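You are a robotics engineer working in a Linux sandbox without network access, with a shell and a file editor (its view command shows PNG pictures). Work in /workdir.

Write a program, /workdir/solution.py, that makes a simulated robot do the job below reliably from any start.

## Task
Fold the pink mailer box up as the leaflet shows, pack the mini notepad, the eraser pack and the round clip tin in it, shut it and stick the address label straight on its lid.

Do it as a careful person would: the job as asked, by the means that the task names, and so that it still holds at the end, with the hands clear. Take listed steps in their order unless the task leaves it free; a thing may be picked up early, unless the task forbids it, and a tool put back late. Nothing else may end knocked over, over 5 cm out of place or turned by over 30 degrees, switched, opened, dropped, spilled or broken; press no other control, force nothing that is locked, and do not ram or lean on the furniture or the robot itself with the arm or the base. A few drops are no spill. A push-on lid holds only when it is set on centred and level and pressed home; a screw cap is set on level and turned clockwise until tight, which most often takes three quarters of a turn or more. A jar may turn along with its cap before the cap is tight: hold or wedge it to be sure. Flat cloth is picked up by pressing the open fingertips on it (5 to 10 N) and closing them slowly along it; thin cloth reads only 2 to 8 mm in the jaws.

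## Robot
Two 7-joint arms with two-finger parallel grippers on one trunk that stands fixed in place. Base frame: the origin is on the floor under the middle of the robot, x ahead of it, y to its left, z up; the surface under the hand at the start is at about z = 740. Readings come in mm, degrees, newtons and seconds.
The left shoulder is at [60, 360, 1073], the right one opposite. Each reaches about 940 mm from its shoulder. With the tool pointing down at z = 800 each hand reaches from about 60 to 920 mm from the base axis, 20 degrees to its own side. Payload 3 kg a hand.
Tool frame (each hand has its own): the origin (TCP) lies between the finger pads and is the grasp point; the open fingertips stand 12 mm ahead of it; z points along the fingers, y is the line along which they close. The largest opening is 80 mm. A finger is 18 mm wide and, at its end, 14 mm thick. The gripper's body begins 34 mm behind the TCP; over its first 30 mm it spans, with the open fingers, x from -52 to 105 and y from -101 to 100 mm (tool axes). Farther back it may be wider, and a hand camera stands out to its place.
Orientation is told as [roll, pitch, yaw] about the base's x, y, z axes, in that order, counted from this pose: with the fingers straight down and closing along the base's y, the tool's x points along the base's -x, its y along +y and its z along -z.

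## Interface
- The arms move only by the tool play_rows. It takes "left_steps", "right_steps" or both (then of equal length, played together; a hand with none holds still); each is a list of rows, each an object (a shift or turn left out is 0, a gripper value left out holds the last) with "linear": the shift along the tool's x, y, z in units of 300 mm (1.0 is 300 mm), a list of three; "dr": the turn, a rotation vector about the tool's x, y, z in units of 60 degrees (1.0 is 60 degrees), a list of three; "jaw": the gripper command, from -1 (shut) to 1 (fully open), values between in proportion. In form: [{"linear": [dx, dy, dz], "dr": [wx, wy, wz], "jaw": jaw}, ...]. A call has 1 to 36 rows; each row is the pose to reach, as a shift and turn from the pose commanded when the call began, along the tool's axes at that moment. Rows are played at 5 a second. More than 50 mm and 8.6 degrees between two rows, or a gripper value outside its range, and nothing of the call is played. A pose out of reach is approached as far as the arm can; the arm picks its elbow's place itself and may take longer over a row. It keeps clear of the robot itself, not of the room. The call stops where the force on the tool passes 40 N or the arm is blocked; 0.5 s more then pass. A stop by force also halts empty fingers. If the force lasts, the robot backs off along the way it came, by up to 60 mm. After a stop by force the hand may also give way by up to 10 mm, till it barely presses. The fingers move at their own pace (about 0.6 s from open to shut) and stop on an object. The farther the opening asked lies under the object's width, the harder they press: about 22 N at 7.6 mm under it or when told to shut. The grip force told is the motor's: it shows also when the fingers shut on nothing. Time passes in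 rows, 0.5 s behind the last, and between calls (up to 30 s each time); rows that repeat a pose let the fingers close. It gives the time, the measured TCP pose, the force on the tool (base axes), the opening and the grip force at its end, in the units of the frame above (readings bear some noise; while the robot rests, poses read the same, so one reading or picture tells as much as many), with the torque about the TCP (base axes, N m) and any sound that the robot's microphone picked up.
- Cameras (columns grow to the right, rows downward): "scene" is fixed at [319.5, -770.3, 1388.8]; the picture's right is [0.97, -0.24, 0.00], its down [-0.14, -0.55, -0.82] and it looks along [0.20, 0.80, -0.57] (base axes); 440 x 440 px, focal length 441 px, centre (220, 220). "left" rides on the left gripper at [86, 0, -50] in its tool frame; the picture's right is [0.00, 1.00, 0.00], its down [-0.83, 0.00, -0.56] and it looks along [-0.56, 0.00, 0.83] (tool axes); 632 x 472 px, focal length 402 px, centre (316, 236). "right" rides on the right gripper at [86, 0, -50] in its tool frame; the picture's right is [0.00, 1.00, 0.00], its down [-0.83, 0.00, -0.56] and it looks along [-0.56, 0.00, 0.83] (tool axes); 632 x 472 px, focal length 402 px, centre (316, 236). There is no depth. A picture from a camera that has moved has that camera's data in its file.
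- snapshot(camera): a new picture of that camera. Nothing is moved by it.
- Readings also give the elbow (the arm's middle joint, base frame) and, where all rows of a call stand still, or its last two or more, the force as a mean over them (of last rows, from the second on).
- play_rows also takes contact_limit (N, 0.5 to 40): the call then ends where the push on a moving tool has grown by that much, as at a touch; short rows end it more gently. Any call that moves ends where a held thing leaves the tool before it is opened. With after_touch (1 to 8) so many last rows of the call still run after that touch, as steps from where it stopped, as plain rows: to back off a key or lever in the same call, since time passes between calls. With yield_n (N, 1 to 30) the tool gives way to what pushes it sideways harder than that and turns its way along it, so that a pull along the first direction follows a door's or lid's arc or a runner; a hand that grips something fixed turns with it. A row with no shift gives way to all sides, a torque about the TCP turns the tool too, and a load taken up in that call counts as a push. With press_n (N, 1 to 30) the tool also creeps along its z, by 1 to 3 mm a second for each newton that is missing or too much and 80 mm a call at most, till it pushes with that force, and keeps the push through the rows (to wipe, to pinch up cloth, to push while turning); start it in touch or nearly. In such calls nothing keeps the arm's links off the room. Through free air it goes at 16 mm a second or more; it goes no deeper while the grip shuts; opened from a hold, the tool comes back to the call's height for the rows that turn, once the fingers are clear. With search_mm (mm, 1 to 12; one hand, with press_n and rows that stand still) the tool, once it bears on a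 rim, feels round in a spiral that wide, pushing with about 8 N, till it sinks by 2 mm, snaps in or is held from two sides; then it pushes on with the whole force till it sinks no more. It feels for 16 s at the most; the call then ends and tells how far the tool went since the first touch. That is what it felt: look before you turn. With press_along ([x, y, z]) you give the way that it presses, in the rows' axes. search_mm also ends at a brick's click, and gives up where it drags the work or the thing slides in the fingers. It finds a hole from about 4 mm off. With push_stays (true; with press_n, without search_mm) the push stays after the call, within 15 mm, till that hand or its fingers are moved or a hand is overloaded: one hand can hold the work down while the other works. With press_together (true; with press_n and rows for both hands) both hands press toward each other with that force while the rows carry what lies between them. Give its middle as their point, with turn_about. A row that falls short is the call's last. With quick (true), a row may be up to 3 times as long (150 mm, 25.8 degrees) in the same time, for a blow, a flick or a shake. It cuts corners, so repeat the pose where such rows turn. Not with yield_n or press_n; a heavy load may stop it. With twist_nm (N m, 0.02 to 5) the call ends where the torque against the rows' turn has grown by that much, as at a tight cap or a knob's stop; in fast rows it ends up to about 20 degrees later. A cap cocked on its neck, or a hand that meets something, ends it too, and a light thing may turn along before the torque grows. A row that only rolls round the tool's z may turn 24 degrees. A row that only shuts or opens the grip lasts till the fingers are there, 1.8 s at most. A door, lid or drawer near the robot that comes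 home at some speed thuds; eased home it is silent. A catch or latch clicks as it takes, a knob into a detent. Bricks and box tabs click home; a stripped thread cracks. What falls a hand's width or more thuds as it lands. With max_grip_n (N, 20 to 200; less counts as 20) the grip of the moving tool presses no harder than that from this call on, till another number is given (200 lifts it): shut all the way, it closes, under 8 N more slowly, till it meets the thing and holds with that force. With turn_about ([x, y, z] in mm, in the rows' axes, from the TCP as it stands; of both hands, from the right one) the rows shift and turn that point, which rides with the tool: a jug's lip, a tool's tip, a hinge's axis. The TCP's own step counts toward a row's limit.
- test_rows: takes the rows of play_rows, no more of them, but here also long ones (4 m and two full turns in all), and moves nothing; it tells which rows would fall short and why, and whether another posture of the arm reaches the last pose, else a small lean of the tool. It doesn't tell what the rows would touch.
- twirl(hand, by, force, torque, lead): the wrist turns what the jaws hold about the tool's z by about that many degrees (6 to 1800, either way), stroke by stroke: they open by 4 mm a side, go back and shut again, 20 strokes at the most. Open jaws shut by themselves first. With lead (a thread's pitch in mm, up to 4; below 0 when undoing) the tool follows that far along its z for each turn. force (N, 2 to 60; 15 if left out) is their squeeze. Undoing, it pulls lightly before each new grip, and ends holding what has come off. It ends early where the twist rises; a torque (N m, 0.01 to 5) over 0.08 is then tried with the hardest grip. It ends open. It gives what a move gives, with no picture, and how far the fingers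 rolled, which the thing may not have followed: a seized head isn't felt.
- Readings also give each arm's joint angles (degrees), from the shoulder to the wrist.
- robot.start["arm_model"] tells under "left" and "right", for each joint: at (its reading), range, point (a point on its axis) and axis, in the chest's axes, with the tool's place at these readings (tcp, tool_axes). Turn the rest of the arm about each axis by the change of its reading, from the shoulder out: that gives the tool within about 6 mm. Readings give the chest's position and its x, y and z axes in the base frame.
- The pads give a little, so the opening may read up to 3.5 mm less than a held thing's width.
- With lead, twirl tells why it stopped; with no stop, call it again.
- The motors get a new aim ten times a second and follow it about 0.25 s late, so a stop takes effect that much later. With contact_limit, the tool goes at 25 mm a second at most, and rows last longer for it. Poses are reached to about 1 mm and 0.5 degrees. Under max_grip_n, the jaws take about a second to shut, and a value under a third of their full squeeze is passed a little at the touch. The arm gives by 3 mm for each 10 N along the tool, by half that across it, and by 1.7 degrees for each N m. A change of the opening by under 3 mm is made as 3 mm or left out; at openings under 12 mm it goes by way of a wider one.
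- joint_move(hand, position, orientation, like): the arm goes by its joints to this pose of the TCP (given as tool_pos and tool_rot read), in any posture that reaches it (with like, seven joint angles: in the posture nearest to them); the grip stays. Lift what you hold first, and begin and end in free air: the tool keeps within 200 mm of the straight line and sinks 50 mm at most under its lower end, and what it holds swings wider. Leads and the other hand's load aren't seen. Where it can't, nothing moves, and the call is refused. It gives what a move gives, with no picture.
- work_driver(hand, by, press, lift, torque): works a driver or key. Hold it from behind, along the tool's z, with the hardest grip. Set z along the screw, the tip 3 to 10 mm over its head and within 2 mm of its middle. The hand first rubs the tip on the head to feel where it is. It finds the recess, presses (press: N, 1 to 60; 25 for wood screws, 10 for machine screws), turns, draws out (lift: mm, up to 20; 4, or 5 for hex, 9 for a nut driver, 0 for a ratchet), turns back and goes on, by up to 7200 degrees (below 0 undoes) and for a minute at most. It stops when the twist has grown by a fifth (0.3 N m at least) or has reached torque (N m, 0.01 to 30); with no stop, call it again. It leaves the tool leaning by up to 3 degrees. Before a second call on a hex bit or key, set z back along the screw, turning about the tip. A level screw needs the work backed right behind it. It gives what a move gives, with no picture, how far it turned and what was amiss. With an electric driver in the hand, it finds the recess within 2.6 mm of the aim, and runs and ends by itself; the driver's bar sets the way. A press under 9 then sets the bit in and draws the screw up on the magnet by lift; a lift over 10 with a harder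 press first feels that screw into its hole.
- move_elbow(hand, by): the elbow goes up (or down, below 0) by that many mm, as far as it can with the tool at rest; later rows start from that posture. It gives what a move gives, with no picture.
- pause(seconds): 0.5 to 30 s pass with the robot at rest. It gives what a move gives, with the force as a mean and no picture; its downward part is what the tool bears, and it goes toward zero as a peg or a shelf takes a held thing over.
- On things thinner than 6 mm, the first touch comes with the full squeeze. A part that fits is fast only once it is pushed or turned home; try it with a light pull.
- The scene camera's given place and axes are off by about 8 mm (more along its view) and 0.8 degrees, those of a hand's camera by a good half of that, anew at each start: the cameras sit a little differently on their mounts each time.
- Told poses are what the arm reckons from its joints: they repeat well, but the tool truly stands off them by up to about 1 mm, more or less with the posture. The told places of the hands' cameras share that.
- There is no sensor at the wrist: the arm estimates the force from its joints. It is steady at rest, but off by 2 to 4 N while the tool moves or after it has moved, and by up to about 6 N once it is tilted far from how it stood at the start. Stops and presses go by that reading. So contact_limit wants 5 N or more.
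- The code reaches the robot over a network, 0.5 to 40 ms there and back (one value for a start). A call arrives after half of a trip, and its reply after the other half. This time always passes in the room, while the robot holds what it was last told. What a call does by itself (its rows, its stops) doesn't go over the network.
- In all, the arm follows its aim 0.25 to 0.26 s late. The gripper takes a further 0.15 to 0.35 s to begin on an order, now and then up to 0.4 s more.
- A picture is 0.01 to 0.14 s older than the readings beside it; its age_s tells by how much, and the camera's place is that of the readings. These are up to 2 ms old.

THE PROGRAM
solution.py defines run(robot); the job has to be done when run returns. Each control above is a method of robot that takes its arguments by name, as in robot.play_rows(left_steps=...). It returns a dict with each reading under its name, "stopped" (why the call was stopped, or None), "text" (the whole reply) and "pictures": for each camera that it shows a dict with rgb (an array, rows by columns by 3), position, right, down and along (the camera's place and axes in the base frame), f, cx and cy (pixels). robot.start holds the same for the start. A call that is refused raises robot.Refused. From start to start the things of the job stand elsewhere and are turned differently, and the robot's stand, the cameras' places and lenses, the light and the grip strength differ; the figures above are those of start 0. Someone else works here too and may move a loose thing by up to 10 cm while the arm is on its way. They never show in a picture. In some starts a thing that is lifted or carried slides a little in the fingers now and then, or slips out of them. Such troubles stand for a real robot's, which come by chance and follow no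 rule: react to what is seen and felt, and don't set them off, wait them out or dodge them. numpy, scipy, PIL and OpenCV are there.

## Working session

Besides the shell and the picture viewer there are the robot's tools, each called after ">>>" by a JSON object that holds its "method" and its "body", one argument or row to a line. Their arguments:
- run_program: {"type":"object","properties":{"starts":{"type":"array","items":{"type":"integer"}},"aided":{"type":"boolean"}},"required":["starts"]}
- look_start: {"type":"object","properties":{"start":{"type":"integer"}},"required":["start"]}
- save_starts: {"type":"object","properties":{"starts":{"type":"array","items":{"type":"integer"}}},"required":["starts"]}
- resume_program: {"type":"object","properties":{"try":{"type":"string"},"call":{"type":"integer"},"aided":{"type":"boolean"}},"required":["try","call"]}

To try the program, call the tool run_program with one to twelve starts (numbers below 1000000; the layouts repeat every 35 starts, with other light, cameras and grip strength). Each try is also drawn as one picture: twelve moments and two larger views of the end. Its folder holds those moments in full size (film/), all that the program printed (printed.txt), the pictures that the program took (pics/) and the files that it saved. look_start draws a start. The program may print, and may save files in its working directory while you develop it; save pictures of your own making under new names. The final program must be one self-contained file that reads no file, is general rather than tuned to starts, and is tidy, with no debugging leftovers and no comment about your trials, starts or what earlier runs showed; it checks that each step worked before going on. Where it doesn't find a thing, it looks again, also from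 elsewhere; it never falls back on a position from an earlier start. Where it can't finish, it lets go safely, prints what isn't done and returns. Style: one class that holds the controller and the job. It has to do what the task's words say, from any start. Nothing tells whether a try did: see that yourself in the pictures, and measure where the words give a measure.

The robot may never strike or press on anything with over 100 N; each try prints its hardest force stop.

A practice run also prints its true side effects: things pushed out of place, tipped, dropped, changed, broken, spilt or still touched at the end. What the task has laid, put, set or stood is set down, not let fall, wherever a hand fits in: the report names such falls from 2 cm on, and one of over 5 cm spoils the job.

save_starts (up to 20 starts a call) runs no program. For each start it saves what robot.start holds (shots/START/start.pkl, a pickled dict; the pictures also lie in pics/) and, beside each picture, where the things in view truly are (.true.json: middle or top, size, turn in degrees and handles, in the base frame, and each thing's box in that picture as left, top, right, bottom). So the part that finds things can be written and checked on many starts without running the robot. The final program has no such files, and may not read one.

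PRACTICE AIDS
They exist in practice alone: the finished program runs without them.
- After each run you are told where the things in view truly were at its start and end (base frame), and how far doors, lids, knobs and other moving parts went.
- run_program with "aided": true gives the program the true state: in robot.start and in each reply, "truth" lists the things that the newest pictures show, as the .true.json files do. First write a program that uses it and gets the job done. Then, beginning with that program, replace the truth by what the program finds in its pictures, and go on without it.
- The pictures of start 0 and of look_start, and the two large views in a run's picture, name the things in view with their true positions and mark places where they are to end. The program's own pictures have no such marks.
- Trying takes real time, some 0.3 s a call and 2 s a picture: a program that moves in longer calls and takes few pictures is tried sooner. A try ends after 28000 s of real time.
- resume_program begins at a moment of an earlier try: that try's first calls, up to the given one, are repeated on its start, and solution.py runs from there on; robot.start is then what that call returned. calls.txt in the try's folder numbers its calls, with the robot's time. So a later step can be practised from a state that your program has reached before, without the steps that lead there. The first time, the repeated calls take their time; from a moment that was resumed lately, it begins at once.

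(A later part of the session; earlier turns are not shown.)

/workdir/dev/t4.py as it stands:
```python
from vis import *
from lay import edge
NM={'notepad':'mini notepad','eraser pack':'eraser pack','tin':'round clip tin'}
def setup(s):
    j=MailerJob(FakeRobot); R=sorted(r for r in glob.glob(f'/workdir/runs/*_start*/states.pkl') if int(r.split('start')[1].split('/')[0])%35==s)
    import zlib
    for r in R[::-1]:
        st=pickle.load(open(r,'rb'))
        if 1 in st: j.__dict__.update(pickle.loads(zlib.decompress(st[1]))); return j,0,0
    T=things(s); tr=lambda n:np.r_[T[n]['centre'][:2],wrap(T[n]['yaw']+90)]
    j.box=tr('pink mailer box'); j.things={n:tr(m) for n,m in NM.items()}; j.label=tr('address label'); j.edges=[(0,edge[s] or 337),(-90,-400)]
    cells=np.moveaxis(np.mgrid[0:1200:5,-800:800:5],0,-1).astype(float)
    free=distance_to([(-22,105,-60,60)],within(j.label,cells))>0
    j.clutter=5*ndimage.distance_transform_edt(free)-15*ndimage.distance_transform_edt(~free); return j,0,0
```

```bash
cd /workdir; sed -n 1,118p src/4job.py; cat src/5work.py
```

```text
    # ------------------------------------------------------------------ handling the loose things

    def beside(self, name):
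        """The place of a thing, or the nearest one at which the left arm is not stretched out."""
        offset = self.things[name][:2] - SHOULDER
        return SHOULDER + offset * min(1, 740 / np.linalg.norm(offset))

    def locate(self, name):
        """Looks for a thing from above its last known place, then from further off."""
        x, y = self.beside(name)
        hand = self.here(LEFT, BASE)
        for pose in ((x, y, max(hand[2], 110), *hand[3:], 80), (x, y, 275, 0, 0, 0, 80), *SURVEY):
            self.go(LEFT, pose, frame=BASE, hold=1)
            found = self.find_thing(name, [self.snap(LEFT)])
            if found is not None:
                self.things[name] = found
                return
        raise Unfinished(f"the {name} is not to be seen")

    def plan_grasp(self, name, turned, offset, lean):
        """The frame in which the left hand takes a thing, and its lean there, which is larger for far things."""
        x, y, heading = self.things[name]
        yaws = np.arange(-120, 61, 15) if name == "tin" else wrap(heading + turned + 30, 180) - 30 + np.array([0, 180, -180])
        frames = np.array([(x, y, yaw) for yaw in yaws])
        inward = within(frames, SHOULDER) / self.reach(LEFT, (x, y))
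        needed = lack(780, self.reach(LEFT, (x, y))) / 4
        hands = np.c_[swept(frames, [(-offset, 0)])[:, 0], yaws]
        cost = self.crowding(hands, HAND_AREAS, 10) + 2 * lack(self.hand_gap(hands), 20)
        cost += lack(yaws, -160) + lack(80, yaws) + needed * (1 + inward[:, 0])
        for other in self.things.keys() - {name}:
            cost += lack(distance_to([(-9 - offset, 9, -54, 54)], within(frames, self.things[other][:2])), 45)
        best = np.argmin(cost + 0.02 * abs(yaws - self.aim[LEFT][3]))
        lean = max(lean, min(needed / max(-inward[best, 0], 0.3), 20))
        return frames[best], (0, -lean, np.clip(2 * needed * inward[best, 1], -5, 5))

    def pick_up(self, name, turned=0, offset=0, lean=0):
        """Takes a thing off the table with the left hand; returns the frame and attitude in which it did so."""
        def reach_to(*heights, **options):
            self.go(LEFT, *[(-offset, 0, height, *hand) for height in heights], frame=frame, **options)

        for _ in range(4):
            self.locate(name)
            frame, hand = self.plan_grasp(name, turned, offset, lean)
            reach_to(110, 50, jaw=80, hold=1)
            found = self.find_thing(name, [self.snap(LEFT)])
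            if found is not None and np.linalg.norm(found[:2] - frame[:2]) < 15:
                self.things[name] = found
                frame, hand = self.plan_grasp(name, turned, offset, lean)
                reach_to(30, 9, step=12)
                reach_to(9, jaw=0, hold=5)
                reach_to(45, step=15)
                if self.sense(LEFT, "width") > 30:
                    return frame, hand
            reach_to(110, jaw=80)
        raise Stuck(f"the {name} does not stay in the fingers")

    def carry(self, name, *poses, **options):
        """Moves the left hand with a thing in it, and keeps track of where the thing was last held."""
        try:
            for pose in poses:
                self.go(LEFT, pose, carrying=True, **options)
                if self.sense(LEFT, "width") < 30:
                    raise Stuck(f"the {name} slipped out of the fingers")
        finally:
            self.things[name][:2] = self.aim[LEFT][:2]

    def approach(self, name):
        """The points that lead from beside the box to above a thing, clear of the upright lid."""
        x, y = within(self.box, self.beside(name))
        if self.folds["back"] < 45:
            return [(x, y, 140)]
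        return [(-20, 300, 140), (x, max(y, 300), 140), (x, y, 140)] if y > 120 else [LOOK[:3], (x, y, 275)]

    def level(self, points):
        """Poses at these points of the box frame with the hand turned straight ahead."""
        return [(*point, -wrap(self.box[2])) for point in points]

    def round_the_box(self, start, end):
        """The points of a way to a place for a hand that is low down, bent to the left where it nears the box."""
        line = np.linspace(start, end, int(np.linalg.norm(end - start) / 40) + 2)
        tries = line[:, None] + np.outer(np.arange(0, 600, 10), unit(self.box[2] + 90))
        shifts = np.argmax(self.box_gap(tries) > 120, 1)
        return np.r_[tries[np.arange(len(line)), shifts], [end]] if shifts.any() else line[-1:]

    def set_aside(self, name, spot):
        self.let_go()
        self.elbows_up()
        self.go(LEFT, *self.level(self.approach(name)))
        frame, hand = self.pick_up(name)
        width, way, frame[:2] = self.sense(LEFT, "width"), self.round_the_box(frame[:2], spot), spot
        self.carry(name, *[(*point, 45, *hand) for point in within(frame, way)], frame=frame, step=30)
        self.carry(name, (0, 0, 9.5, *hand), frame=frame, step=8, hold=1)
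        self.go(LEFT, (0, 0, 9.5, *hand, width + 16), frame=frame, hold=3)
        self.go(LEFT, (0, 0, 140), frame=frame)
        self.go(LEFT, *self.level(self.approach(name)[::-1]))
        self.measure()

    def pack(self, name):
        """Lowers a thing into the box until the hand is just over the walls, and lets go there."""
        x, y, turned, offset, lean = PACKING[name]
        x, clear = x - offset, min(x - offset, -12)
        self.elbows_up()
        self.go(LEFT, *self.approach(name))
        lean = -self.pick_up(name, turned, offset, lean)[1][1]
        width, hand = self.sense(LEFT, "width"), self.here(LEFT)[3:]
        way = [(*point[:2], point[2] if point[2] > 140 else 50, *hand) for point in self.approach(name)[::-1]]
        self.carry(name, *way, (-20, 270, max(way[-1][2], 95), 0, -lean, 0), (clear, y, 95, 0, -lean, 0), step=30)
        low = (x, y, 27.5 + 0.4 * lean, 0, -lean, 0)
        self.carry(name, (min(x, 0), y, 50, 0, -lean, 0), (x, y, low[2] + 6, 0, -lean, 0), step=15)
        self.go(LEFT, low, step=3, hold=1)
        self.go(LEFT, (*low, width + 11), hold=3)
        self.go(LEFT, (clear, y, 60, 0, -lean, 0), (clear, y, 110, 0, -lean, 0), step=25)
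        self.go(LEFT, (-20, 200, 140, 0, 0, 0, 80))
        self.measure()

    # ------------------------------------------------------------------ front and back wall


    # ------------------------------------------------------------------ looking and checking

    def survey(self):
        """Finds the blank, the three things, the label and the free part of the table."""
        pictures = {name: [] for name in HAND.values()}
        for shift in (0, -90, 90):
            for pose in SURVEY:
                self.move({side: [np.add(pose, np.eye(len(pose))[1] * shift * side)] for side in HAND},
                          frame=BASE, step=45, swing=8, hold=1)
                for name in pictures:
                    pictures[name].append(self.picture(name))
            for name in pictures:
                self.learn_cast(name, pictures[name])
            views = [self.view(picture, name) for name in pictures for picture in pictures[name]]
            self.box = np.array([560.0, -30.0, 0.0])
            self.search_box(views, np.arange(-260, 261, 20), np.arange(0, 360, 10))
            self.search_box(views, np.arange(-18, 19, 6), np.arange(-9, 10, 3))
            found = self.fit_box(views, {}, calibrate=True) > 0.7
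            self.things = {name: self.find_thing(name, views) for name in THINGS}
            self.label = self.find_label(views)
            if found and all(pose is not None for pose in [self.label, *self.things.values()]):
                self.map_table(views)
                return
        raise Unfinished("not everything for the job is to be seen")

    def fit(self, views, moved=None):
        """Brings the box's model up to date, and returns the share of its outline that the views bear out.

        moved: for creases that have been worked on, the most that they can be bent."""
        moved = moved or {}
        loose = {name: 4 for name, angle in self.folds.items() if angle or self.folds.get(PANELS[name][0]) or name in moved}
        start, results = (self.box, dict(self.folds)), []
        for reach in (0, 40, 140):
            self.box = start[0]
            self.folds.update(start[1])
            if reach:
                self.search_box(views, np.linspace(-reach, reach, 15), np.linspace(-reach, reach, 15) * 0.35)
                self.search_box(views, np.arange(-12, 13, 4), np.arange(-6, 7, 2))
            for step in (6.0, 3.0):
                for name, most in moved.items():
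                    angles = np.arange(most, -30 if "ear" in name else -6, -step)
                    self.scan_crease(views, name, angles[abs(angles - self.folds[name]) < (200 if step > 3 else 40)])
                share = self.fit_box(views, loose)
            results.append((share, self.box, dict(self.folds)))
            if share > (0.7 if reach else 0.85):
                break
        share, self.box, folds = max(results, key=lambda result: result[0])
        self.folds.update(folds)
        return share

    def measure(self, expected=None):
        """Looks at the box with the free hands, from other places too if need be.

        expected: for creases that have been worked on, their likely and their largest angle."""
        expected = expected or {}
        self.folds.update({name: float(angle) for name, (angle, _) in expected.items()})
        start, self.views = (self.box, dict(self.folds)), []
        for shift, enough in (((0, 0, 0), 0.72), ((30, 40, 70), 0.62), ((-70, 80, 70), 0.5)):
            sides = [side for side in HAND if side != self.holder]
            self.move({side: [np.add(LOOK, (*shift, 0, 0, 0, 0))] for side in sides}, frame=self.outlook(), hold=1)
            self.views += [self.snap(side) for side in sides]
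            if self.fit(self.views, {name: most for name, (_, most) in expected.items()}) > enough:
                return
            self.box = start[0]
            self.folds.update(start[1])
        raise Unfinished("the box is not to be seen in the shape that it should have")

    def track_things(self):
        """Notes where the latest pictures show the loose things, as someone or the box may have moved them."""
        for name, pose in self.things.items():
            found = self.find_thing(name, self.views)
            if found is not None:
                shift, on_card = np.linalg.norm((found - pose)[:2]), distance_to(FLAT, within(self.box, found[:2])) < 10
                if 10 < shift < (300 if on_card else 130):
                    self.things[name] = found

    def is_packed(self, name):
        floor = place(self.box, np.mgrid[-50:51:4, -82:83:4].reshape(2, -1).T)
        seen = self.votes(self.views, [name], np.insert(floor, 2, TABLE + 19, 1)) > 0.5
        return 16 * seen.sum() > 0.2 * np.prod(THINGS[name])

    def is_labelled(self):
        lid = np.insert(place(self.box, np.mgrid[-54:55:2, -82:83:2].reshape(2, -1).T), 2, TABLE + 71, 1)
        paper = self.votes(self.views, ["grey"], lid) > self.votes(self.views, ["card"], lid) + 0.5
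        return 4 * paper.sum() > 0.6 * 64 * 80

    def back_off(self):
        """Opens the fingers if they are round something, and takes the hands away, whichever can go first."""
        self.holder = None
        for side in HAND:
            self.aim[side] = self.measured(side, self.aim[side][3])
        waiting = list(HAND)
        for (height, elbow), side in itertools.product(((275, 0), (275, 150), (100, 0)), HAND):
            if side in waiting:
                try:
                    if elbow:
                        self.reading = self.robot.move_elbow(hand=HAND[side], by=elbow)
                    width = self.sense(side, "width")
                    if width > 6 or width > 1.5 and self.sense(side, "grasp_force") > 5:
                        self.go(side, self.here(side), jaw=80 if width < 30 else min(width + 20, 80), hold=3)
                    self.rise(side, height)
                    self.park(side)
                    waiting.remove(side)
                except (Stuck, self.robot.Refused):
                    pass

    def recover(self, creases):
        """Takes the hands away after trouble, and sees how the box and these of its creases stand now."""
        for _ in range(3):
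            self.back_off()
            try:
                return self.measure({name: (self.folds[name], 95) for name in creases})
            except (Stuck, self.robot.Refused) as trouble:
                print(f"look at the box: {trouble}")
        raise Unfinished("the hands do not come clear")

    def achieve(self, what, action, done, stage=None, creases=()):
        """Does a step, and does it again while it has not worked, with the box elsewhere if its place is at fault."""
        for attempt in range(5):
            try:
                if stage and stage != self.stage:
                    self.go_to_stage(stage)
                    self.stage = stage
                action()
            except (Stuck, self.robot.Refused) as trouble:
                print(f"{what}: {trouble}")
                self.recover(creases)
                if attempt or "reach" in str(trouble):
                    self.awkward.setdefault(stage, []).append(self.box)
                    self.stage = None
            if done():
                return
        raise Unfinished(what)

    def steps(self):
        """The job's steps in their order: what, how, the check, the stage it is part of and the creases it moves."""
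        def bending(what, action, stage, least, *creases):
            return what, action, lambda: min(self.folds[name] for name in creases) > least, stage, creases

        yield bending("raise the front wall", self.fold_front_wall, "front wall", 12, "front")
        yield bending("fold the front wall", self.fold_front_wall, "front wall", 50, "front")
        yield bending("raise the lid", self.raise_lid, "back wall", 8, "back")
        yield bending("fold the back wall", self.fold_back_wall, "back wall", 78, "back")
        yield bending("crease the front wall", self.crease_front_wall, "front crease", 78, "front")
        for side in (RIGHT, LEFT):
            name = HAND[side]
            for end in EAR_PATHS:
                ear = f"{name} {end} ear"
                yield bending(f"fold the {ear}", lambda: self.fold_ear(side, end), f"{name} side", 60, ear)
            self.clicks = 0
            yield (f"fold the {name} wall", lambda: self.fold_side_wall(side), lambda: self.clicks, f"{name} side",
                   [f"{name} {part}" for part in ("wall", "ridge", "inner wall")])
        yield "make room for packing", self.elbows_up, lambda: self.stage == "closing", "closing"
        for name in PACKING:
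            yield f"pack the {name}", lambda: self.pack(name), lambda: self.is_packed(name)
        yield bending("fold the lid's flaps", self.fold_lid_flaps, None, 55, "left wing", "right wing", "tuck")
        yield bending("shut the lid", self.shut_lid, None, 80, "lid")
        yield "stick the label on", self.stick_label, self.is_labelled

    def work(self):
        try:
            self.survey()
            for step in self.steps():
                self.achieve(*step)
        except (Unfinished, Stuck, self.robot.Refused) as trouble:
            self.back_off()
            print(f"Not done: {trouble}")
```

```bash
cd /workdir; sed -n 1,110p src/0head.py
```

```text
"""Folds a mailer box from its flat blank, packs three things in it, shuts it and labels it.

Lengths are in mm, angles in degrees, forces in N.

Box frame: origin on the table under the middle of the box's floor, x towards the lid, y to the left.
Hand pose: (x, y, z, yaw, lean_x, lean_y, opening); x, y, z is the point between the fingertips, and the
lean tells by how much and which way the wrist stands off the vertical above that point.
A side is +1 (left) or -1 (right). Hand poses are written for the left hand and mirrored for the right one.
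"""
import itertools
import re

import cv2
import numpy as np
from scipy import ndimage, sparse
from scipy.sparse.csgraph import dijkstra
from scipy.spatial.transform import Rotation

TABLE = 740.0
BASE = (0.0, 0.0, 0.0)
SHOULDER = np.array([60.0, 360.0])
LEFT, RIGHT = 1, -1
HAND = {LEFT: "left", RIGHT: "right"}
FINGERS_DOWN = np.diag([-1.0, 1.0, -1.0])
ELBOW_OUT, ELBOW_UP, ELBOW_IN = -45, 0, 65
LOOK = (-25, 185, 275, -60, -5, 9, 80)
SURVEY = ((470, 250, 350, 0, 22, 0, 80), (600, 200, 260, -90), (600, 230, 270), (600, 180, 270, 90, 0, 25),
          (560, 200, 320, 0, 25))

# Colours as (log red/green, log blue/green), relative to the table's wood.
COLOURS = {"wood": (0.0, 0.0), "card": (0.13, 0.40), "grey": (-0.19, 0.35), "violet": (0.05, 0.85),
           "notepad": (0.0, -0.55), "eraser pack": (-0.62, 0.11), "tin": (-0.58, 0.60)}
THINGS = {"notepad": (72.0, 50.0), "eraser pack": (62.0, 42.0), "tin": (49.0, 49.0)}

# Seen from above, as rectangles (x0, x1, y0, y1): a hand with its camera, and the box where a raised wall takes it.
HAND_AREAS = [(-31, 31, -102, 102), (-110, 54, -25, 25)]
RAISED = {"front": [(-105, -50, -145, 145)], "back": [(-50, 50, -100, 100), (50, 150, -145, 145)]}

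# What each stage needs, as rectangles and points of the box frame. card: where the box lies;
# fingers: where fingers come down to the table; hands: where the hands pass low; rests: what must lie on the table.
FLAT = [(-126, 235, -143, 143), (-58, 58, -239, 239), (235, 298, -78, 78)]
STAGES = {
    "front wall": {"card": FLAT + [(-90, 90, -175, 175)], "fingers": [], "hands": [(-220, -60, -90, 90)],
                   "rests": [(-50, -30), (-50, 30)]},
    "back wall": {"card": FLAT, "fingers": [(297, 335, -65, 45)], "hands": [(290, 365, -125, 105)],
                  "rests": [(-20, -15), (-40, 204)]},
    "front crease": {"card": [(-126, 80, -143, 143), (-58, 58, -239, 239)], "fingers": [],
                     "hands": [(-190, 20, -200, 80), (-110, 110, 160, 290)], "rests": [(-20, -15), (-40, 204)]},
    "right side": {"card": [(-80, 80, -143, 143), (-58, 58, -239, 239)], "fingers": [(-25, 5, -345, -236)],
                   "hands": [(-45, 25, -395, -330), (-122, 50, -335, -300), (-138, 140, -303, -220),
                             (100, 210, -285, -250), (-213, -120, -225, -140), (100, 250, -255, -45)],
                   "rests": [(-20, -250), (-20, 150)]},
    "left side": {"card": [(-80, 80, -100, 143), (-58, 58, 0, 239)], "fingers": [(-25, 5, 236, 345)],
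                  "hands": [(-125, 50, -220, 395), (30, 250, 45, 280)], "rests": [(-20, 255), (-25, -93)]},
    "closing": {"card": [(-60, 60, -95, 95)], "fingers": [(-140, 145, -180, 180), (-35, 145, -225, 225)],
                "hands": [(-122, 215, -235, 235)], "rests": [(-45, 93), (-45, -93)]}}

# How an ear is pushed round, by its angle: the hand's yaw and lean, the point pushed (up the wall, out along
# the ear) and the angle of the wall that carries the ear.
EAR_PATHS = {
    "front": np.array([(-40, 0, -18, 3, 30, 44, 90), (0, 0, -18, 3, 30, 44, 90), (25, 0, -18, 6, 30, 45, 90),
                       (50, 0, -16, 10, 30, 45, 90), (75, 0, -10, 12, 30, 45, 90), (100, 0, -4, 12, 30, 44, 90),
                       (125, 0, 2, 12, 30, 42, 86), (160, 0, 12, 10, 30, 37, 78)]),
    "back": np.array([(-36, -127, 23, 29, 38, 42, 87), (-10, -111, 9, 35, 38, 42, 88), (10, -93, -2, 39, 38, 42, 90),
                      (30, -69, -12, 36, 37, 43, 90), (45, -47, -17, 34, 37, 43, 90), (60, -25, -23, 27, 37, 42, 90),
                      (75, -6, -24, 17, 39, 42, 90), (90, 10, -25, 13, 41, 42, 90), (110, 11, -18, 5, 44, 43, 87),
                      (130, 3, -21, 2, 42, 39, 82), (160, -8, -30, 2, 40, 38, 76)])}

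# Where each thing goes in the box (x, y), and how it is held: turn against its long side, offset and lean of the hand.
PACKING = {"notepad": (0, 33, 0, 0, 0), "eraser pack": (26, -28, 90, 14, 8), "tin": (-22, -30, 0, 0, 0)}


def shortfall(text):
    """The most millimetres or degrees by which a reply says that a row falls short."""
    return max(map(float, sum(re.findall(r"short by ([\d.]+) mm and ([\d.]+)", text), ())), default=0)


class Stuck(Exception):
    """A move did not go as planned."""


class Unfinished(Exception):
    """A step of the job could not be done."""


def sin(angle):
    return np.sin(np.radians(angle))


def cos(angle):
    return np.cos(np.radians(angle))


def wrap(angle, period=360.0):
    return (angle + period / 2) % period - period / 2


def unit(angle):
    return np.stack([cos(angle), sin(angle)], -1)


def turn(axis, angle):
    """Rotation matrix about a unit axis."""
    k = np.array([[0, -axis[2], axis[1]], [axis[2], 0, -axis[0]], [-axis[1], axis[0], 0]], float)
    return np.eye(3) + sin(angle) * k + (1 - cos(angle)) * k @ k


def rz(angle):
    return turn((0, 0, 1), angle)
```

```bash
cd /workdir; cat src/1motion.py; cat dev/f.sh; ls runs/100_start58 runs/100_start58/film
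```

```text
    # ------------------------------------------------------------------ moving the arms

    def sense(self, side, what):
        return np.array(self.reading[f"{HAND[side]}_{what}"], float)

    def measured(self, side, near):
        """The hand's pose in the base frame, as the arm reports it."""
        axes = Rotation.from_euler("xyz", self.sense(side, "tool_rot"), degrees=True).as_matrix() @ FINGERS_DOWN
        return np.r_[self.sense(side, "tool_pos") + 12 * axes[:, 2], attitude(axes, near)]

    def here(self, side, frame=None):
        """The hand's pose as hand poses are written, in the box frame unless another is given."""
        frame = self.box if frame is None else np.array(frame)
        pose = self.measured(side, self.aim[side][3])
        pose = np.r_[within(frame, pose[:2]), pose[2] - TABLE, pose[3] - frame[2], within(frame * (0, 0, 1), pose[4:])]
        return pose * (1, side, 1, side, 1, side)

    @staticmethod
    def in_base(side, pose, frame):
        x, y, z, yaw, lean_x, lean_y, opening = np.r_[pose, (0, 0, 0, np.nan)[len(pose) - 3:]]
        return np.r_[place(frame, (x, side * y)), TABLE + z, frame[2] + side * yaw,
                     place((0, 0, frame[2]), (lean_x, side * lean_y)), opening]

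    def go(self, side, *poses, **options):
        self.move({side: poses}, **options)

    def move(self, paths, frame=None, jaw=None, push=None, **options):
        """Takes each hand through its poses. push: the way in which a call with press_n presses."""
        frame = self.box if frame is None else frame
        paths = {side: np.array([self.in_base(side, pose, frame) for pose in poses]) for side, poses in paths.items()}
        for side, path in paths.items():
            if jaw is not None:
                path[:, 6] = jaw
            if push is not None:
                direction = rz(frame[2]) @ np.multiply(push, (1, side, 1))
                options["press_along"] = (direction @ tool_axes(*self.aim[side][3:])).tolist()
        self.follow(paths, **options)

    def interpolate(self, side, path, step, swing):
        """The poses that lead through those of a path in steps of at most step mm and swing degrees."""
        poses = []
        for start, end in zip([self.aim[side], *path], path):
            start = np.r_[start[:6], end[6]]
            angle = abs(end[3] - start[3]) + np.linalg.norm(end[4:6] - start[4:6])
            count = max((np.linalg.norm(end[:3] - start[:3]) + 0.21 * angle) / step, angle / swing, 1)
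            poses += list(np.linspace(start, end, int(np.ceil(count)) + 1)[1:])
        return poses

    def can_reach(self, side, *legs):
        """Whether a hand could go through the poses of these legs, each of which is a frame and poses in it."""
        path = [self.in_base(side, pose, frame) for frame, poses in legs for pose in poses]
        rows = [self.row(side, pose) for pose in self.interpolate(side, path, 70, 15)[:36]]
        reply = self.robot.test_rows(**{HAND[side] + "_steps": rows})
        return shortfall(reply["text"]) < 3

    def follow(self, paths, step=40.0, swing=7.0, hold=0, carrying=False, jolts=1, **options):
        """Plays poses of the base frame.

        A slow or pressing move is meant to be in touch, and goes on after so many jolts that stop it."""
        if self.holder in paths:
            self.holder = None
        rows = {side: self.interpolate(side, path, step, swing) for side, path in paths.items()}
        count = max(map(len, rows.values())) + hold
        rows = {side: part + part[-1:] * (count - len(part)) for side, part in rows.items()}
        for first in range(0, count, 36):
            last = min(first + 36, count) - 1
            self.reading = self.robot.play_rows(**options, **{
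                HAND[side] + "_steps": [self.row(side, pose) for pose in rows[side][first:last + 1]] for side in rows})
            text, stopped = self.reading["text"], self.reading["stopped"] or ""
            self.clicks += text.count("click")
            ended = re.search(r"row (\d+)", stopped) or re.search(r"out of reach.*?row (\d+)", text)
            last = min(first + int(ended.group(1)) - 1, last) if ended else last
            for side in rows:
                end = rows[side][last][:6]
                now = self.measured(side, (self.aim[side][3] + end[3]) / 2)
                astray = np.linalg.norm((now - end)[:3]) > 2 and np.linalg.norm(self.sense(side, "wrist_force")) < 5
                lost = stopped or ended or "press_n" in options
                self.aim[side] = now if lost or astray or end[2] > TABLE + 135 else end
            if "contact_limit" in options and "force" in stopped:
                break
            jolt = "passed its limit" in stopped and jolts > 0 and (step <= 6 or "press_n" in options)
            slid = "held thing left" in stopped and not carrying
            if stopped and not jolt and not slid or shortfall(text) > 8:
                raise Stuck(stopped or "a pose is out of reach")
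            if stopped or ended and last + 1 < count:
                rest = {side: rows[side][min(last + (not jolt), count - 1):] for side in rows}
                step = step if jolt else min(step + 10, 45)
                self.follow(rest, step, swing, hold * jolt, carrying, jolts - jolt, **options)
                break

    def row(self, side, pose):
        start, end = tool_axes(*self.aim[side][3:]), tool_axes(*pose[3:6])
        shift = pose[:3] - self.aim[side][:3] - 12 * (end - start)[:, 2]
        row = {"linear": (shift @ start / 300).tolist(),
               "dr": (Rotation.from_matrix(start.T @ end).as_rotvec(degrees=True) / 60).tolist()}
        return row if np.isnan(pose[6]) else {**row, "jaw": float(np.clip(pose[6] / 40 - 1, -1, 1))}

    def rise(self, side, height):
        pose = self.here(side)
        offset = self.in_base(side, pose, self.box)[:2] - SHOULDER * (1, side)
        spot = SHOULDER * (1, side) + offset * np.clip(1, *np.divide((335, 740), np.linalg.norm(offset)))
        if pose[2] < height - 5:
            self.go(side, (*within(self.box, spot) * (1, side), height, *pose[3:]))

    def park(self, side):
        """Takes a raised hand out to its own side, where it leaves room for the other arm."""
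        self.go(side, (560, max(330, side * self.box[1] + 290), 275, -45, 0, 0), frame=BASE, hold=1)

    def hold_down(self, side, pose, force=25):
        """Comes down on the box at a pose and leaves the hand pressing there."""
        self.go(side, (*pose[:2], pose[2] + 10, *pose[3:]), step=25)
        self.go(side, pose, step=5)
        self.go(side, pose, hold=6, press_n=force, push_stays=True, push=(0, 0, -1))
        self.holder = side

    def let_go(self, *shifts):
        """Lifts the holding hand off the box by these shifts, and then clear of it."""
        side, self.holder = self.holder, None
        if side:
            pose = self.here(side)
            self.go(side, *[pose + np.r_[shift, 0, 0, 0] for shift in shifts or [(-3, 0, 100)]])

    def arm_shape(self, side, joints):
        """TCP, tool axes and swivel (the elbow's angle inward from straight up) at these joint angles."""
        model = self.arm_model[HAND[side]]
        matrix, shift, points = np.eye(3), np.zeros(3), []
        for zero, point, axis, angle in zip(model["at"], np.array(model["point"]), np.array(model["axis"]), joints):
            points.append(matrix @ point + shift)
            matrix = matrix @ rotation(axis * (angle - zero))
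            shift = points[-1] - matrix @ point
        line, elbow = points[5] - points[1], points[3] - points[1]
        inward = np.cross(line, (0, 0, 1))
        up = np.cross(inward, line) / np.linalg.norm(line)
        swivel = np.degrees(np.arctan2(side * elbow @ inward, elbow @ up))
        return matrix @ model["tcp"] + shift, matrix @ np.array(model["tool_axes"]).T, swivel

    def swivel(self, side):
        return self.arm_shape(side, self.sense(side, "joint angles"))[2]

    def set_swivel(self, side, swivel=ELBOW_UP):
        """Swings the elbow round to this angle. It is taken over the top only far out, where the joints allow that."""
        start, twist = self.swivel(side), abs(self.sense(side, "joint angles")[2])
        if abs(start - swivel) < 12 and (swivel or twist < 15):
            return
        if start * np.sign(swivel) > 20 or not swivel and twist < 50:
            self.go(side, LOOK, frame=self.outlook(), hold=1)
        else:
            self.rise(side, 230)
            self.go(side, (660, max(400, side * self.box[1] + 330), 230), frame=BASE, hold=1)
        joints = self.sense(side, "joint angles")
        tcp, axes, start = self.arm_shape(side, joints)
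        pose = {"position": self.sense(side, "tool_pos").tolist(), "orientation": self.sense(side, "tool_rot").tolist()}

        def misfit(joints, angle):
            now = self.arm_shape(side, joints)
            return np.r_[(now[0] - tcp) / 5, Rotation.from_matrix(now[1] @ axes.T).as_rotvec(degrees=True),
                         now[2] - angle if angle else joints[2]]

        for angle in np.linspace(start, swivel, int(abs(swivel - start) / 25) + 2)[1:]:
            for _ in range(10):
                error = misfit(joints, angle)
                slopes = np.array([misfit(joints + step, angle) - error for step in np.eye(7) * 0.01]).T * 100
                change = np.linalg.solve(slopes.T @ slopes + 1e-3 * np.eye(7), -slopes.T @ error)
                joints = joints + change * min(1, 20 / max(abs(change).max(), 1e-6))
            if joints[1] < 0 and abs(joints[0]) > 100:
                joints[:3] = wrap(joints[:3] * (1, -1, 1) + (180, 0, 180))
            try:
                self.reading = self.robot.joint_move(hand=HAND[side], like=joints.tolist(), **pose)
            except self.robot.Refused:
                break
        self.aim[side] = self.measured(side, 0)
        self.go(side, LOOK, frame=self.outlook())

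    def elbows_up(self):
        for side in sorted(HAND, key=self.swivel, reverse=True):
            if side != self.holder:
                self.set_swivel(side)

    def outlook(self):
        """The frame in which the hands take up their places for looking at the box."""
        x, y = self.box[:2] if abs(self.box[2]) < 35 else place(self.box, (60, 0))
        return max(x, 450), np.clip(y, -60, 60), np.clip(self.box[2], -15, 15) * (abs(self.box[2]) < 35)

#!/bin/bash
# f.sh run step sedrange dropregex [width]
sed -n "/== step $2 /,/== end $2 /p" /workdir/runs/$1/log.txt | sed -E 's/ ('"$4"')=[-0-9]+//g; s/ s-?[0-9]+ j-?[0-9]+//g; s/-0\b([^.])/0\1/g; s/([0-9])\.0\b/\1/g; s/ 0 0 0\]/]/; s/ (not|era|tin)\[[^]]*\]//g; s/\((left|right) hand\): the//; s/force on the tool changed by as much as was asked/touch/' | cut -d' ' -f3- | sed -n "$3" | cut -c1-${5:-170}
runs/100_start58:
calls.txt
film
film.png
fits.pkl
log.txt
pics
printed.txt
solution.py
states.pkl

runs/100_start58/film:
00_0s.png
01_35s.png
02_71s.png
03_95s.png
04_120s.png
05_149s.png
06_223s.png
07_274s.png
08_340s.png
09_416s.png
10_574s.png
11_650s.png
```

```bash
cd /workdir; A='f|b|l|lbe|lfe|rbe|rfe|rw|rr|riw|rwg|lwg|lw|lr|liw|t'; grep -n route runs/100_start58/log.txt | cut -c1-260; dev/f.sh 100_start58 9 '1,60p' "$A" 200; cat runs/100_start58/printed.txt | tail -8 | cut -c1-250
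```

```text
8:17 route f[479 5.0 -11.0]6 b[479 5.0 -11.0]1 f[479 5.0 -11.0]1 r[539 173 -1.0]17 l[539 173 -1.0]1 c[489 17.0 4.0]14
80:148 route b[482 4.0 -9.8]1 f[542 172 -4.8]15 r[542 172 -4.8]1 l[542 172 -4.8]1 c[502 52 0]11
120:244 route f[535 172 -5.7]15 r[535 172 -5.7]1 l[535 172 -5.7]1 c[495 40 -0.7]12
170:345 route r[539 171 -6.0]1 l[539 27 -1.0]13 c[539 27 -1.0]1
245:546 route l[540 29 0]13 c[540 29 0]1
step 9 fold the left front ear
l[540 29 0]13 c[540 29 0]1
set_swivel:384 r[157 562 230 -4.6 0 0] F[1 2 1] w79.6 g0 box[544 175 -5]
set_swivel:407 r[-16.6 298 273 -60 -5.5 8.7] F[0 0 0] w79.6 g0 box[544 175 -5]
set_swivel:384 l[82 338 229 4.8 0 0] F[-2 -2 -1] w79.9 g0 box[544 175 -5]
set_swivel:407 l[-17 73 273 -60 -5.3 8.8] F[0 1 -3] w79.9 g0 box[544 175 -5]
set_aside:1067 l[103 206 140 4.7 0 0] F[-2 1 0] w79.9 g0 box[544 175 -5]
locate:992 l[103 206 140 4.6 0 0] F[-2 0 0] w79.9 g0 box[544 175 -5]
pick_up:1023 l[104 208 50 -85 0 -0.4] F[-3 -2 1] w79.9 g0 box[544 175 -5]
pick_up:1028 l[104 209 9.2 -85 0 -0.4] F[-3 -3 0] w79.9 g0 box[544 175 -5]
pick_up:1029 l[104 209 9 -85 0 -0.4] F[-3 -3 0] w47.3 g28 box[544 175 -5]
pick_up:1030 l[105 210 45 -85 0 -0.4] F[0 -2 0] w47.3 g28 box[544 175 -5]
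set_aside:1070 l[105 269 45 -85 0 -0.3] F[-2 -1 0] w47.3 g28 box[544 175 -5]
set_aside:1070 l[109 269 45 -85 0 0] F[-2 -1 -1] w47.3 g27 box[544 175 -5]
set_aside:1070 l[113 270 45 -85 0 0] F[-2 0 -2] w47.3 g28 box[544 175 -5]
set_aside:1070 l[116 271 45 -85 0 0] F[-3 0 -2] w47.3 g28 box[544 175 -5]
set_aside:1070 l[120 272 45 -85 0 0] F[-4 0 -2] w47.3 g28 box[544 175 -5]
set_aside:1070 l[124 273 45 -85 0 0] F[-4 0 -2] w47.3 g28 box[544 175 -5]
set_aside:1070 l[128 274 45 -85 0 0] F[-4 0 -2] w47.3 g28 box[544 175 -5]
set_aside:1070 l[132 275 45 -85 0 0] F[-3 -1 -1] w47.3 g28 box[544 175 -5]
set_aside:1070 l[136 267 45 -85 0 -0.3] F[-4 -2 -1] w47.3 g27 box[544 175 -5]
set_aside:1070 l[140 267 46 -85 0 0] F[-4 -2 -2] w47.3 g28 box[544 175 -5]
set_aside:1070 l[144 267 46 -85 0 0] F[-4 -2 -2] w47.3 g28 box[544 175 -5]
set_aside:1070 l[148 268 45 -85 0 0] F[-4 -2 -2] w47.3 g29 box[544 175 -5]
set_aside:1070 l[152 269 45 -85 0 0] F[-4 -2 -1] w47.3 g28 box[544 175 -5]
set_aside:1070 l[152 -261 43 -85 0 0] F[-3 -1 -2] w47.3 g28 box[469 -164 -30] the left forearm leant on something, up to 6 N
set_aside:1071 l[153 -261 11.9 -85 0.9 0] F[-1 -2 4] w47.3 g28 box[462 -172 -32]t1
set_aside:1072 l[152 -261 12 -85 0.5 0] F[1 -1 7] w63.2 g0 box[461 -173 -32]t2
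set_aside:1073 l[151 -262 61 -85 -1 0] F[-3 -1 -2] w63.2 g0 box[459 -172 -31] left hand out of reach, approached as far as the arm can: row 2 (row 2: the arm would meet the other arm; short by 10 mm a
back_off:1609 l[151 -262 62 -85 -1 0] F[-3 -1 -2] w79.9 g0 box[459 -172 -31]
back_off:1610 l[150 -261 63 -85 -1 0] F[-3 -1 -1] w79.9 g0 box[459 -172 -31] left hand out of reach, approached as far as the arm can: row 1 (row 1: the arm would meet the other arm; short by 35 mm an
back_off:1609 r[-16.3 298 274 -60 -5.4 8.8] F[0 2 0] w79.6 g0 box[459 -172 -31]
park:342 r[53 501 275 -50 0 0] F[0 1 0] w79.6 g0 box[459 -172 -31]
back_off:1609 l[150 -262 63 -85 -1 0] F[-3 -2 -3] w79.9 g0 box[459 -172 -31]
back_off:1610 l[124 -245 275 -85 -1 0] F[1 -1 -2] w79.9 g0 box[458 -171 -29]
park:342 l[-13.7 290 276 -40 0 0] F[-2 -2 -1] w79.9 g0 box[458 -171 -29]
measure:1569 l[-15.8 72 276 -60 -4.7 9.1] F[-1 0 1] w79.9 g0 r[-16.2 297 275 -60 -5.2 8.9] F[-1 2 0] w79.6 g0 box[458 -171 -29]
0.01 [568 171 -2.7] | true box[458 -171 -29] | err [110 -18.2 26]
measure:1569 l[14.4 112 345 -60 -4.8 9] F[-3 -2 -2] w79.9 g0 r[14.8 338 345 -60 -4.8 8.9] F[0 2 1] w79.6 g0 box[458 -171 -29]
0.04 [451 28 34] | true box[458 -171 -29] | err [-6.6 -161 63]
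measure:1569 l[-85 152 344 -60 -5.3 9.2] F[1 -1 -1] w79.9 g0 r[-85 377 344 -60 -5 9.1] F[0 1 1] w79.6 g0 box[458 -171 -29]
0.03 [453 55 47] | true box[458 -171 -29] | err [-5 -134 76]
end 9 box[458 -171 -29]
  ! crease_front_wall 1218 row 20 (right hand): the force on the tool passed its limit at 40 N (the readings are from after the stop)
  ! set_aside 1070 the left forearm leant on something, up to 6 N
  ! set_aside 1073 left hand out of reach, approached as far as the arm can: row 2 (row 2: the arm would meet the other arm; short by 10.0 mm and 0.0 degrees)
fold the left front ear: a pose is out of reach
  ! back_off 1610 left hand out of reach, approached as far as the arm can: row 1 (row 1: the arm would meet the other arm; short by 35.0 mm and 0.0 degrees)
  step 9 fold the left front ear tries 0
Not done: the box is not to be seen in the shape that it should have
end t=650 step 9
```

```bash
cd /workdir; cat dev/dry.py; cat dev/ds.sh; sed -n '/def room/,/^$/p;/def inland/,/^$/p;/def find_label/,/^    def /p' src/2vision.py
```

```text
from vis import *
import t4,arm,time,sys,inspect
LO,HI=np.array(arm.AM['right']['range']).T; GAP=160
def gap(q):
    C=[]
    for h in q:
        p,R,P,A=arm.fk(h,q[h]); C.append(np.concatenate([np.linspace(a,b,7) for a,b in zip([P[1],P[3],P[5],P[6]-110*R[:,2]],[P[3],P[5],P[6]-110*R[:,2],P[6]+30*R[:,2]])]))
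    return np.linalg.norm(C[0][:,None]-C[1],axis=2).min()
class Fake:
    class Refused(Exception): pass
    def __init__(s):
        s.start=dict(FakeRobot.start); s.r=dict(s.start); s.t=0; s.psi={'left':0,'right':0}; s.worst={}; s.said=[]
        s.q={h:np.array(s.r[h+'_joint angles']) for h in s.psi}
    def play_rows(s,**k):
        for h in('left','right'):
            if h+'_steps' not in k: continue
            R=Rotation.from_euler('xyz',s.r[h+'_tool_rot'],degrees=True).as_matrix()@FINGERS_DOWN; p=np.array(s.r[h+'_tool_pos']); a=np.zeros(3); b=Rotation.identity()
            assert len(k[h+'_steps'])<=36
            for row in k[h+'_steps']:
                d=np.array(row['linear'])*300; r=Rotation.from_rotvec(np.array(row['dr'])*60,degrees=True)
                assert np.linalg.norm(d-a)<=50 and (r*b.inv()).magnitude()<np.radians(8.6); a,b=d,r
                if 'jaw' in row: s.r[h+'_width']=max((row['jaw']+1)*40,50 if s.who() in('pick_up',) else 3)
                if KIN: s.q[h],e,_=arm.ik(h,p+R@d,R@r.as_matrix(),s.q[h],it=5); s.note(h,min(e,99),p+R@d,R@r.as_matrix())
            s.r[h+'_tool_pos']=p+R@d; s.r[h+'_tool_rot']=Rotation.from_matrix(R@r.as_matrix()@FINGERS_DOWN).as_euler('xyz',degrees=True)
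            s.q[h]=arm.ik(h,p+R@d,R@r.as_matrix(),s.q[h])[0]; s.r[h+'_joint angles']=s.q[h]
            n=len(k[h+'_steps'])
        if KIN:
            d=gap(s.q); key=s.who()+'.gap'
            if d<s.worst.get(key,(GAP,))[0]: s.worst[key]=(d,0)
        s.t+=n/5+.5
        return dict(s.r,text='click',stopped='force' if 'contact_limit' in k else None)
    def note(s,h,e,p,R):
        if e>8 and s.who() not in s.said and len(s.said)<3: s.said.append(s.who()); print('\n   !',s.who(),h,(p+12*R[:,2]-(0,0,740)).round(),np.round(attitude(R,0)),s.q[h].round(),end='')
        m=np.minimum(s.q[h]-LO,HI-s.q[h]); w=(-e,m.argmin()+1); key=s.who()+'.'+h[0]
        if w<s.worst.get(key,(-2,)): s.worst[key]=w
    def who(s):
        f=sys._getframe(2)
        while f.f_code.co_name in ('move','go','follow','carry','push','visit','hold_down','rise','reach_to','who','note','play_rows','touch_table','row','<listcomp>','<dictcomp>'): f=f.f_back
        return f.f_code.co_name
    def test_rows(s,**k): return dict(text="")
    def joint_move(s,hand,like,**k):
        s.q[hand]=np.array(like); s.psi[hand]=arm.swivel(hand,arm.fk(hand,like)[2]); s.r[hand+'_joint angles']=like; s.t+=2; s.swings=getattr(s,'swings',0)+1; return dict(s.r)
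def boxpts(s0,s1,u0,u1,v0,v1): return np.array([(u,v,-s) for s in (s0,s1) for u in np.linspace(u0,u1,4) for v in np.linspace(v0,v1,5)])
HULL=np.r_[boxpts(46,112,-31,31,-102,102),boxpts(46,112,-54,110,-25,25),boxpts(0,46,-9,9,-54,54)]
class Dry(MailerJob):
    def row(s,side,pose):
        P=pose[:3]+HULL@tool_axes(*pose[3:6]).T; P=P[(P[:,2]<TABLE+77)|(P[:,2]<TABLE+265)&(P[:,0]>800)&(P[:,1]>-300)]; who=s.robot.who()
        if len(P) and who not in('stick_label','can_reach'):
            d=distance_to([(-20,103,-59,59)],within(s.label,P[:,:2])).min(); r=s.room(P[:,:2]).min()
            if min(d,r+5)<s.robot.worst.get('HIT'+who,(6,))[0]: s.robot.worst['HIT'+who]=(min(d,r+5),d,within(s.box,P[s.room(P[:,:2]).argmin(),:2]).round(),(P[s.room(P[:,:2]).argmin()]-(0,0,740)).round())
        return super().row(side,pose)
    def snap(s,side): return None
    def fit(s,v,l=None): return 1
    def track_things(s): pass
    def is_packed(s,n): return 1
    def is_labelled(s): return 1
    def find_thing(s,n,v): return s.things[n].copy()
    def find_label(s,v,height=75): return s.label
    def survey(s): pass
    def set_aside(s,n,spot): print(' park',n[:3],spot,end=''); super().set_aside(n,spot)
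    def slide(s,h,w): print(' %s%s'%('c' if len(h)>1 else '>',','.join(map(str,w[-1].round().astype(int)))),end=''); super().slide(h,w)
import os; KIN=int(os.environ.get("KIN",1))
rep=lambda f:' '.join('%s:%.0f/%d'%(k.replace('fold_','').replace('_wall',''),*v[:2])+''.join(map(str,v[2:])).replace('.','') for k,v in f.worst.items())
for st in map(int,sys.argv[1:]):
    try: j0,V,sh=t4.setup(st)
    except KeyError: continue
    f=Fake(); j=Dry(f)
    for k in 'box things label edges clutter'.split(): setattr(j,k,getattr(j0,k))
    print(st,j.box,end=''); j.work(); print('\n  t=%.0f'%f.t,rep(f)[:200],flush=True)
cat /tmp/d1.txt /tmp/d2.txt | awk '/^  t=/{print p $0; next}{p=$0}' | sed -E 's/ c[-0-9,]+/c/g; s/ park (...) \[[^]]*\]/ P\1/g; s/\[[^]]*\]//; s/  +/ /g' | cut -c1-260
    def find_label(self, views, height=75.0):
        """The pose of the label; on the feeder its heading points from the free end into the feeder."""
        found = []
        for view in views:
            bright = np.percentile(view["light"][self.pixels_of(view, "wood") | self.pixels_of(view, "card")], 60)
            paper = ~self.pixels_of(view, "wood") & (abs(view["pink"]) < 0.3 * view["light"])
            for gain in (1.1, 1.35):
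                for outline in self.patches(view, paper & (view["light"] > gain * bright), height, 64 * 80):
                    middle, sides, angle = cv2.minAreaRect(outline)
                    angle += 90 * (sides[1] > sides[0])
                    misfit = abs(np.sort(sides) - (64, 80)).max()
                    ends = np.array([place(np.r_[middle, angle + flip], rectangle(55, 85, -35, 35)) for flip in (0, 180)])
                    light = self.sample(view["light"], self.project(view, np.insert(ends, 2, TABLE + height, 2)), 255)
                    if misfit < 7:
                        distance = np.linalg.norm(self.camera(view)[0] - [*middle, TABLE + height])
                        found.append((misfit + distance / 100, *middle, wrap(angle + 180 * light.mean(1).argmin())))
        return np.array(min(found)[1:]) if found else None

    def map_table(self, views):
    def inland(self, points):
        """How far points lie inside the table's front and left edges."""
        return np.minimum(*[points @ unit(angle) - depth for angle, depth in self.edges])

    def room(self, points):
        """How far points are from the tall things on the table."""
        rows, columns = (points[..., 0] / 5 + 0.5).astype(np.int16), (points[..., 1] / 5 + 160.5).astype(np.int16)
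        return self.clutter[rows.clip(0, 239), columns.clip(0, 319)]
```

View /workdir/runs/100_start58/film/09_416s.png

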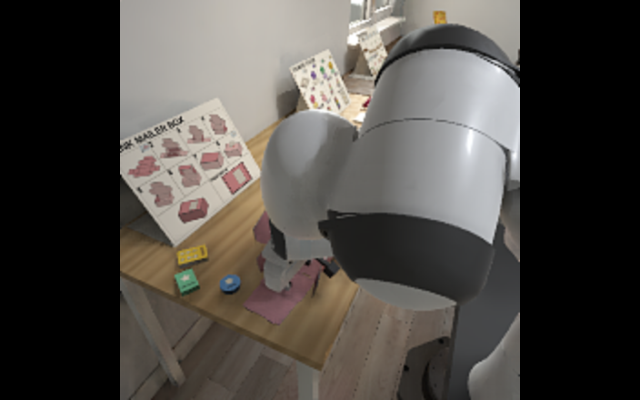

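```bash
cd /workdir; A='f|b|l|lbe|lfe|rbe|rfe|rw|rr|riw|rwg|lwg|lw|lr|liw|t'; grep -n -E "route|set_aside:1072" runs/100_start65/log.txt | cut -c1-200; head -7 runs/100_start65/log.txt | cut -c1-330 | tail -3; dev/f.sh 100_start65 14 '1,22p' "$A" 200; ls runs/100_start65/film
```

```text
8:17 route f[478 38 1.4]9 b[448 14.5 -3.6]4 f[498 2.5 -8.6]6 r[528 170 -3.6]19 l[528 122 -3.6]5 c[528 122 -3.6]1
17:43 #26 set_aside:1072 l[261 335 9.9 -26 -0 0] F[2.0 -0 2.0] w65.3 g0 s-2 j2 box[548 -22 7.0]
73:137 route b[451 14.0 -3.6]4 f[531 170 -3.6]14 r[531 170 -3.6]1 l[541 98 1.4]7 c[541 98 1.4]1
125:252 route f[493 37 0]5 r[563 181 -9.9]13 l[543 109 0]7 c[543 109 0]1
151:305 route r[555 181 -9.6]14 l[545 109 0.4]7 c[545 109 0.4]1
170:337 #186 set_aside:1072 l[275 101 10.6 -0 0 0] F[1.0 0 3.0] w63.2 g0 s-1 j1 b=83 lbe=-21 rbe=-20 rfe=-18 box[495 36 1.0]
252:553 route l[550 99 2.4]8 c[540 99 12.4]3
267:598 route l[543 99 2.4]1 c[533 99 7.4]2
334:763 route c[533 89 7.1]2
17 #13 survey:1517 l[560 200 320 0.3 25 0] F[-0 -0 1.0] w80.0 g0 s-2 j6 r[560 199 319 0 25 -0] F[2.0 1.0 -2.0] w80.0 g0 s-1 j5 box[548 -22 7.0]
17 ## survey [548 -22 6.4] [0 392 -90 -403] [664 -226 171]
17 == step 1 raise the front wall
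step 14 pack the eraser pack
pack:1082 l[199 131 139] F[0 1 2] w80 g0 box[534 90 7]
locate:992 l[199 129 139] F[0 2 2] w80 g0 box[534 90 7]
pick_up:1023 l[185 132 74 -2.6 -7.6 0.3] F[2 1 2] w80 g0 box[534 89 7] the left forearm leant on something, up to 28 N row 5  arm was blocked (forearm on something outside)
back_off:1609 l[185 132 74 -2.6 -7.6 0.4] F[2 1 2] w80 g0 box[534 89 7]
back_off:1610 l[186 133 274 -2.6 -7.6 0.3] F[1 1 2] w80 g0 box[534 89 7]
park:342 l[59 284 275 -52 0 0] F[2 0 2] w80 g0 box[534 89 7]
back_off:1609 r[-26 215 275 -61 -5 9.1] F[0 0 0] w79.8 g0 box[534 89 7]
park:342 r[-24 420 275 -38 0 0] F[0 -1 0] w79.8 g0 box[534 89 7]
measure:1569 l[-28 155 275 -60 -5 8.8] F[1 0 2] w80 g0 r[-28 215 274 -60 -4.8 8.9] F[-1 -1 0] w79.8 g0 box[534 89 7]
0.96 [534 89 6.6] | true box[534 89 7] | err [0.3 0 -0.4]
pack:1082 l[199 131 140] F[2 3 1] w80 g0 box[534 89 7]
locate:992 l[198 131 140 0 0 0.3] F[2 0 2] w80 g0 box[534 89 7]
pick_up:1023 l[185 133 68 -1.9 -7.8 0] F[0 1 3] w80 g0 box[534 88 7] the left forearm leant on something, up to 24 N row 5  arm was blocked (forearm on something outside)
back_off:1609 l[185 133 68 -1.9 -7.8 0] F[1 1 3] w80 g0 box[534 88 7]
back_off:1610 l[185 134 276 -1.9 -7.8 0] F[2 0 1] w80 g0 box[534 88 7]
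park:342 l[59 285 275 -52 0 0.3] F[2 -1 3] w80 g0 box[534 88 7]
back_off:1609 r[-28 214 274 -60 -4.8 8.9] F[0 -2 0] w79.8 g0 box[534 88 7]
park:342 r[-23 419 275 -39 0 0] F[0 0 -1] w79.8 g0 box[534 88 7]
measure:1569 l[-28 156 274 -60 -4.8 8.8] F[1 1 3] w80 g0 r[-27 213 275 -60 -4.7 9.1] F[-1 -2 0] w79.8 g0 box[534 88 7]
0.95 [534 88 6.5] | true box[534 88 7] | err [0.4 0 -0.5]
set_swivel:381 l[-28 157 275 -60 -5.1 9.2] F[2 1 3] w80 g0 box[534 88 7]
00_0s.png
01_49s.png
02_96s.png
03_137s.png
04_212s.png
05_286s.png
06_434s.png
07_595s.png
08_714s.png
09_805s.png
10_904s.png
11_941s.png
```

```bash
cd /workdir; python -c "
from PIL import Image
a=[Image.open('runs/100_start65/film/'+f).crop((120,0,520,400)) for f in ('00_0s.png','09_805s.png','11_941s.png')]
o=Image.new('RGB',(1200,400)); [o.paste(x,(400*i,0)) for i,x in enumerate(a)]; o.save('/tmp/a.png')"; sed -n 3,7p runs/100_start65/log.txt | cut -c1-400; grep -m1 -o -E "not\[[^]]*\].*tin\[[^]]*\]" runs/100_start65/log.txt;  grep -E "^[0-9]+ #[0-9]+ pack:1082" runs/100_start65/log.txt | head -2 | cut -c1-400
```

```text
9 #7 survey:1517 l[600 230 269 0 0.3 0] F[1.0 0 1.0] w80.0 g0 s-0 j4 r[600 230 270 0 -0 -0] F[1.0 1.0 0] w80.0 g0 s-0 j2 box[548 -22 7.0]
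13 #10 survey:1517 l[599 180 270 90 0 25] F[2.0 -0 1.0] w80.0 g0 s-0 j2 r[600 181 270 90 0.5 25] F[1.0 -2.0 -0] w80.0 g0 s-0 j1 box[548 -22 7.0]
17 #13 survey:1517 l[560 200 320 0.3 25 0] F[-0 -0 1.0] w80.0 g0 s-2 j6 r[560 199 319 0 25 -0] F[2.0 1.0 -2.0] w80.0 g0 s-1 j5 box[548 -22 7.0]
17 ## survey [548 -22 6.4] [0 392 -90 -403] [664 -226 171]
17 == step 1 raise the front wall
810 #393 pack:1082 l[265 222 140 -0 -0 -0.3] F[1.0 1.0 2.0] w80.0 g0 s-5 j8 lbe=90 lr=89 rbe=90 rw=90 rr=88 riw=91 box[535 87 7.0]
842 #415 pack:1082 l[199 131 139 0 0 -0] F[0 1.0 2.0] w80.0 g0 s-6 j11 b=91 lbe=90 lw=90 lr=89 liw=90 rr=88 box[534 90 7.0] not[0.7 30 11.0 0 0]
```

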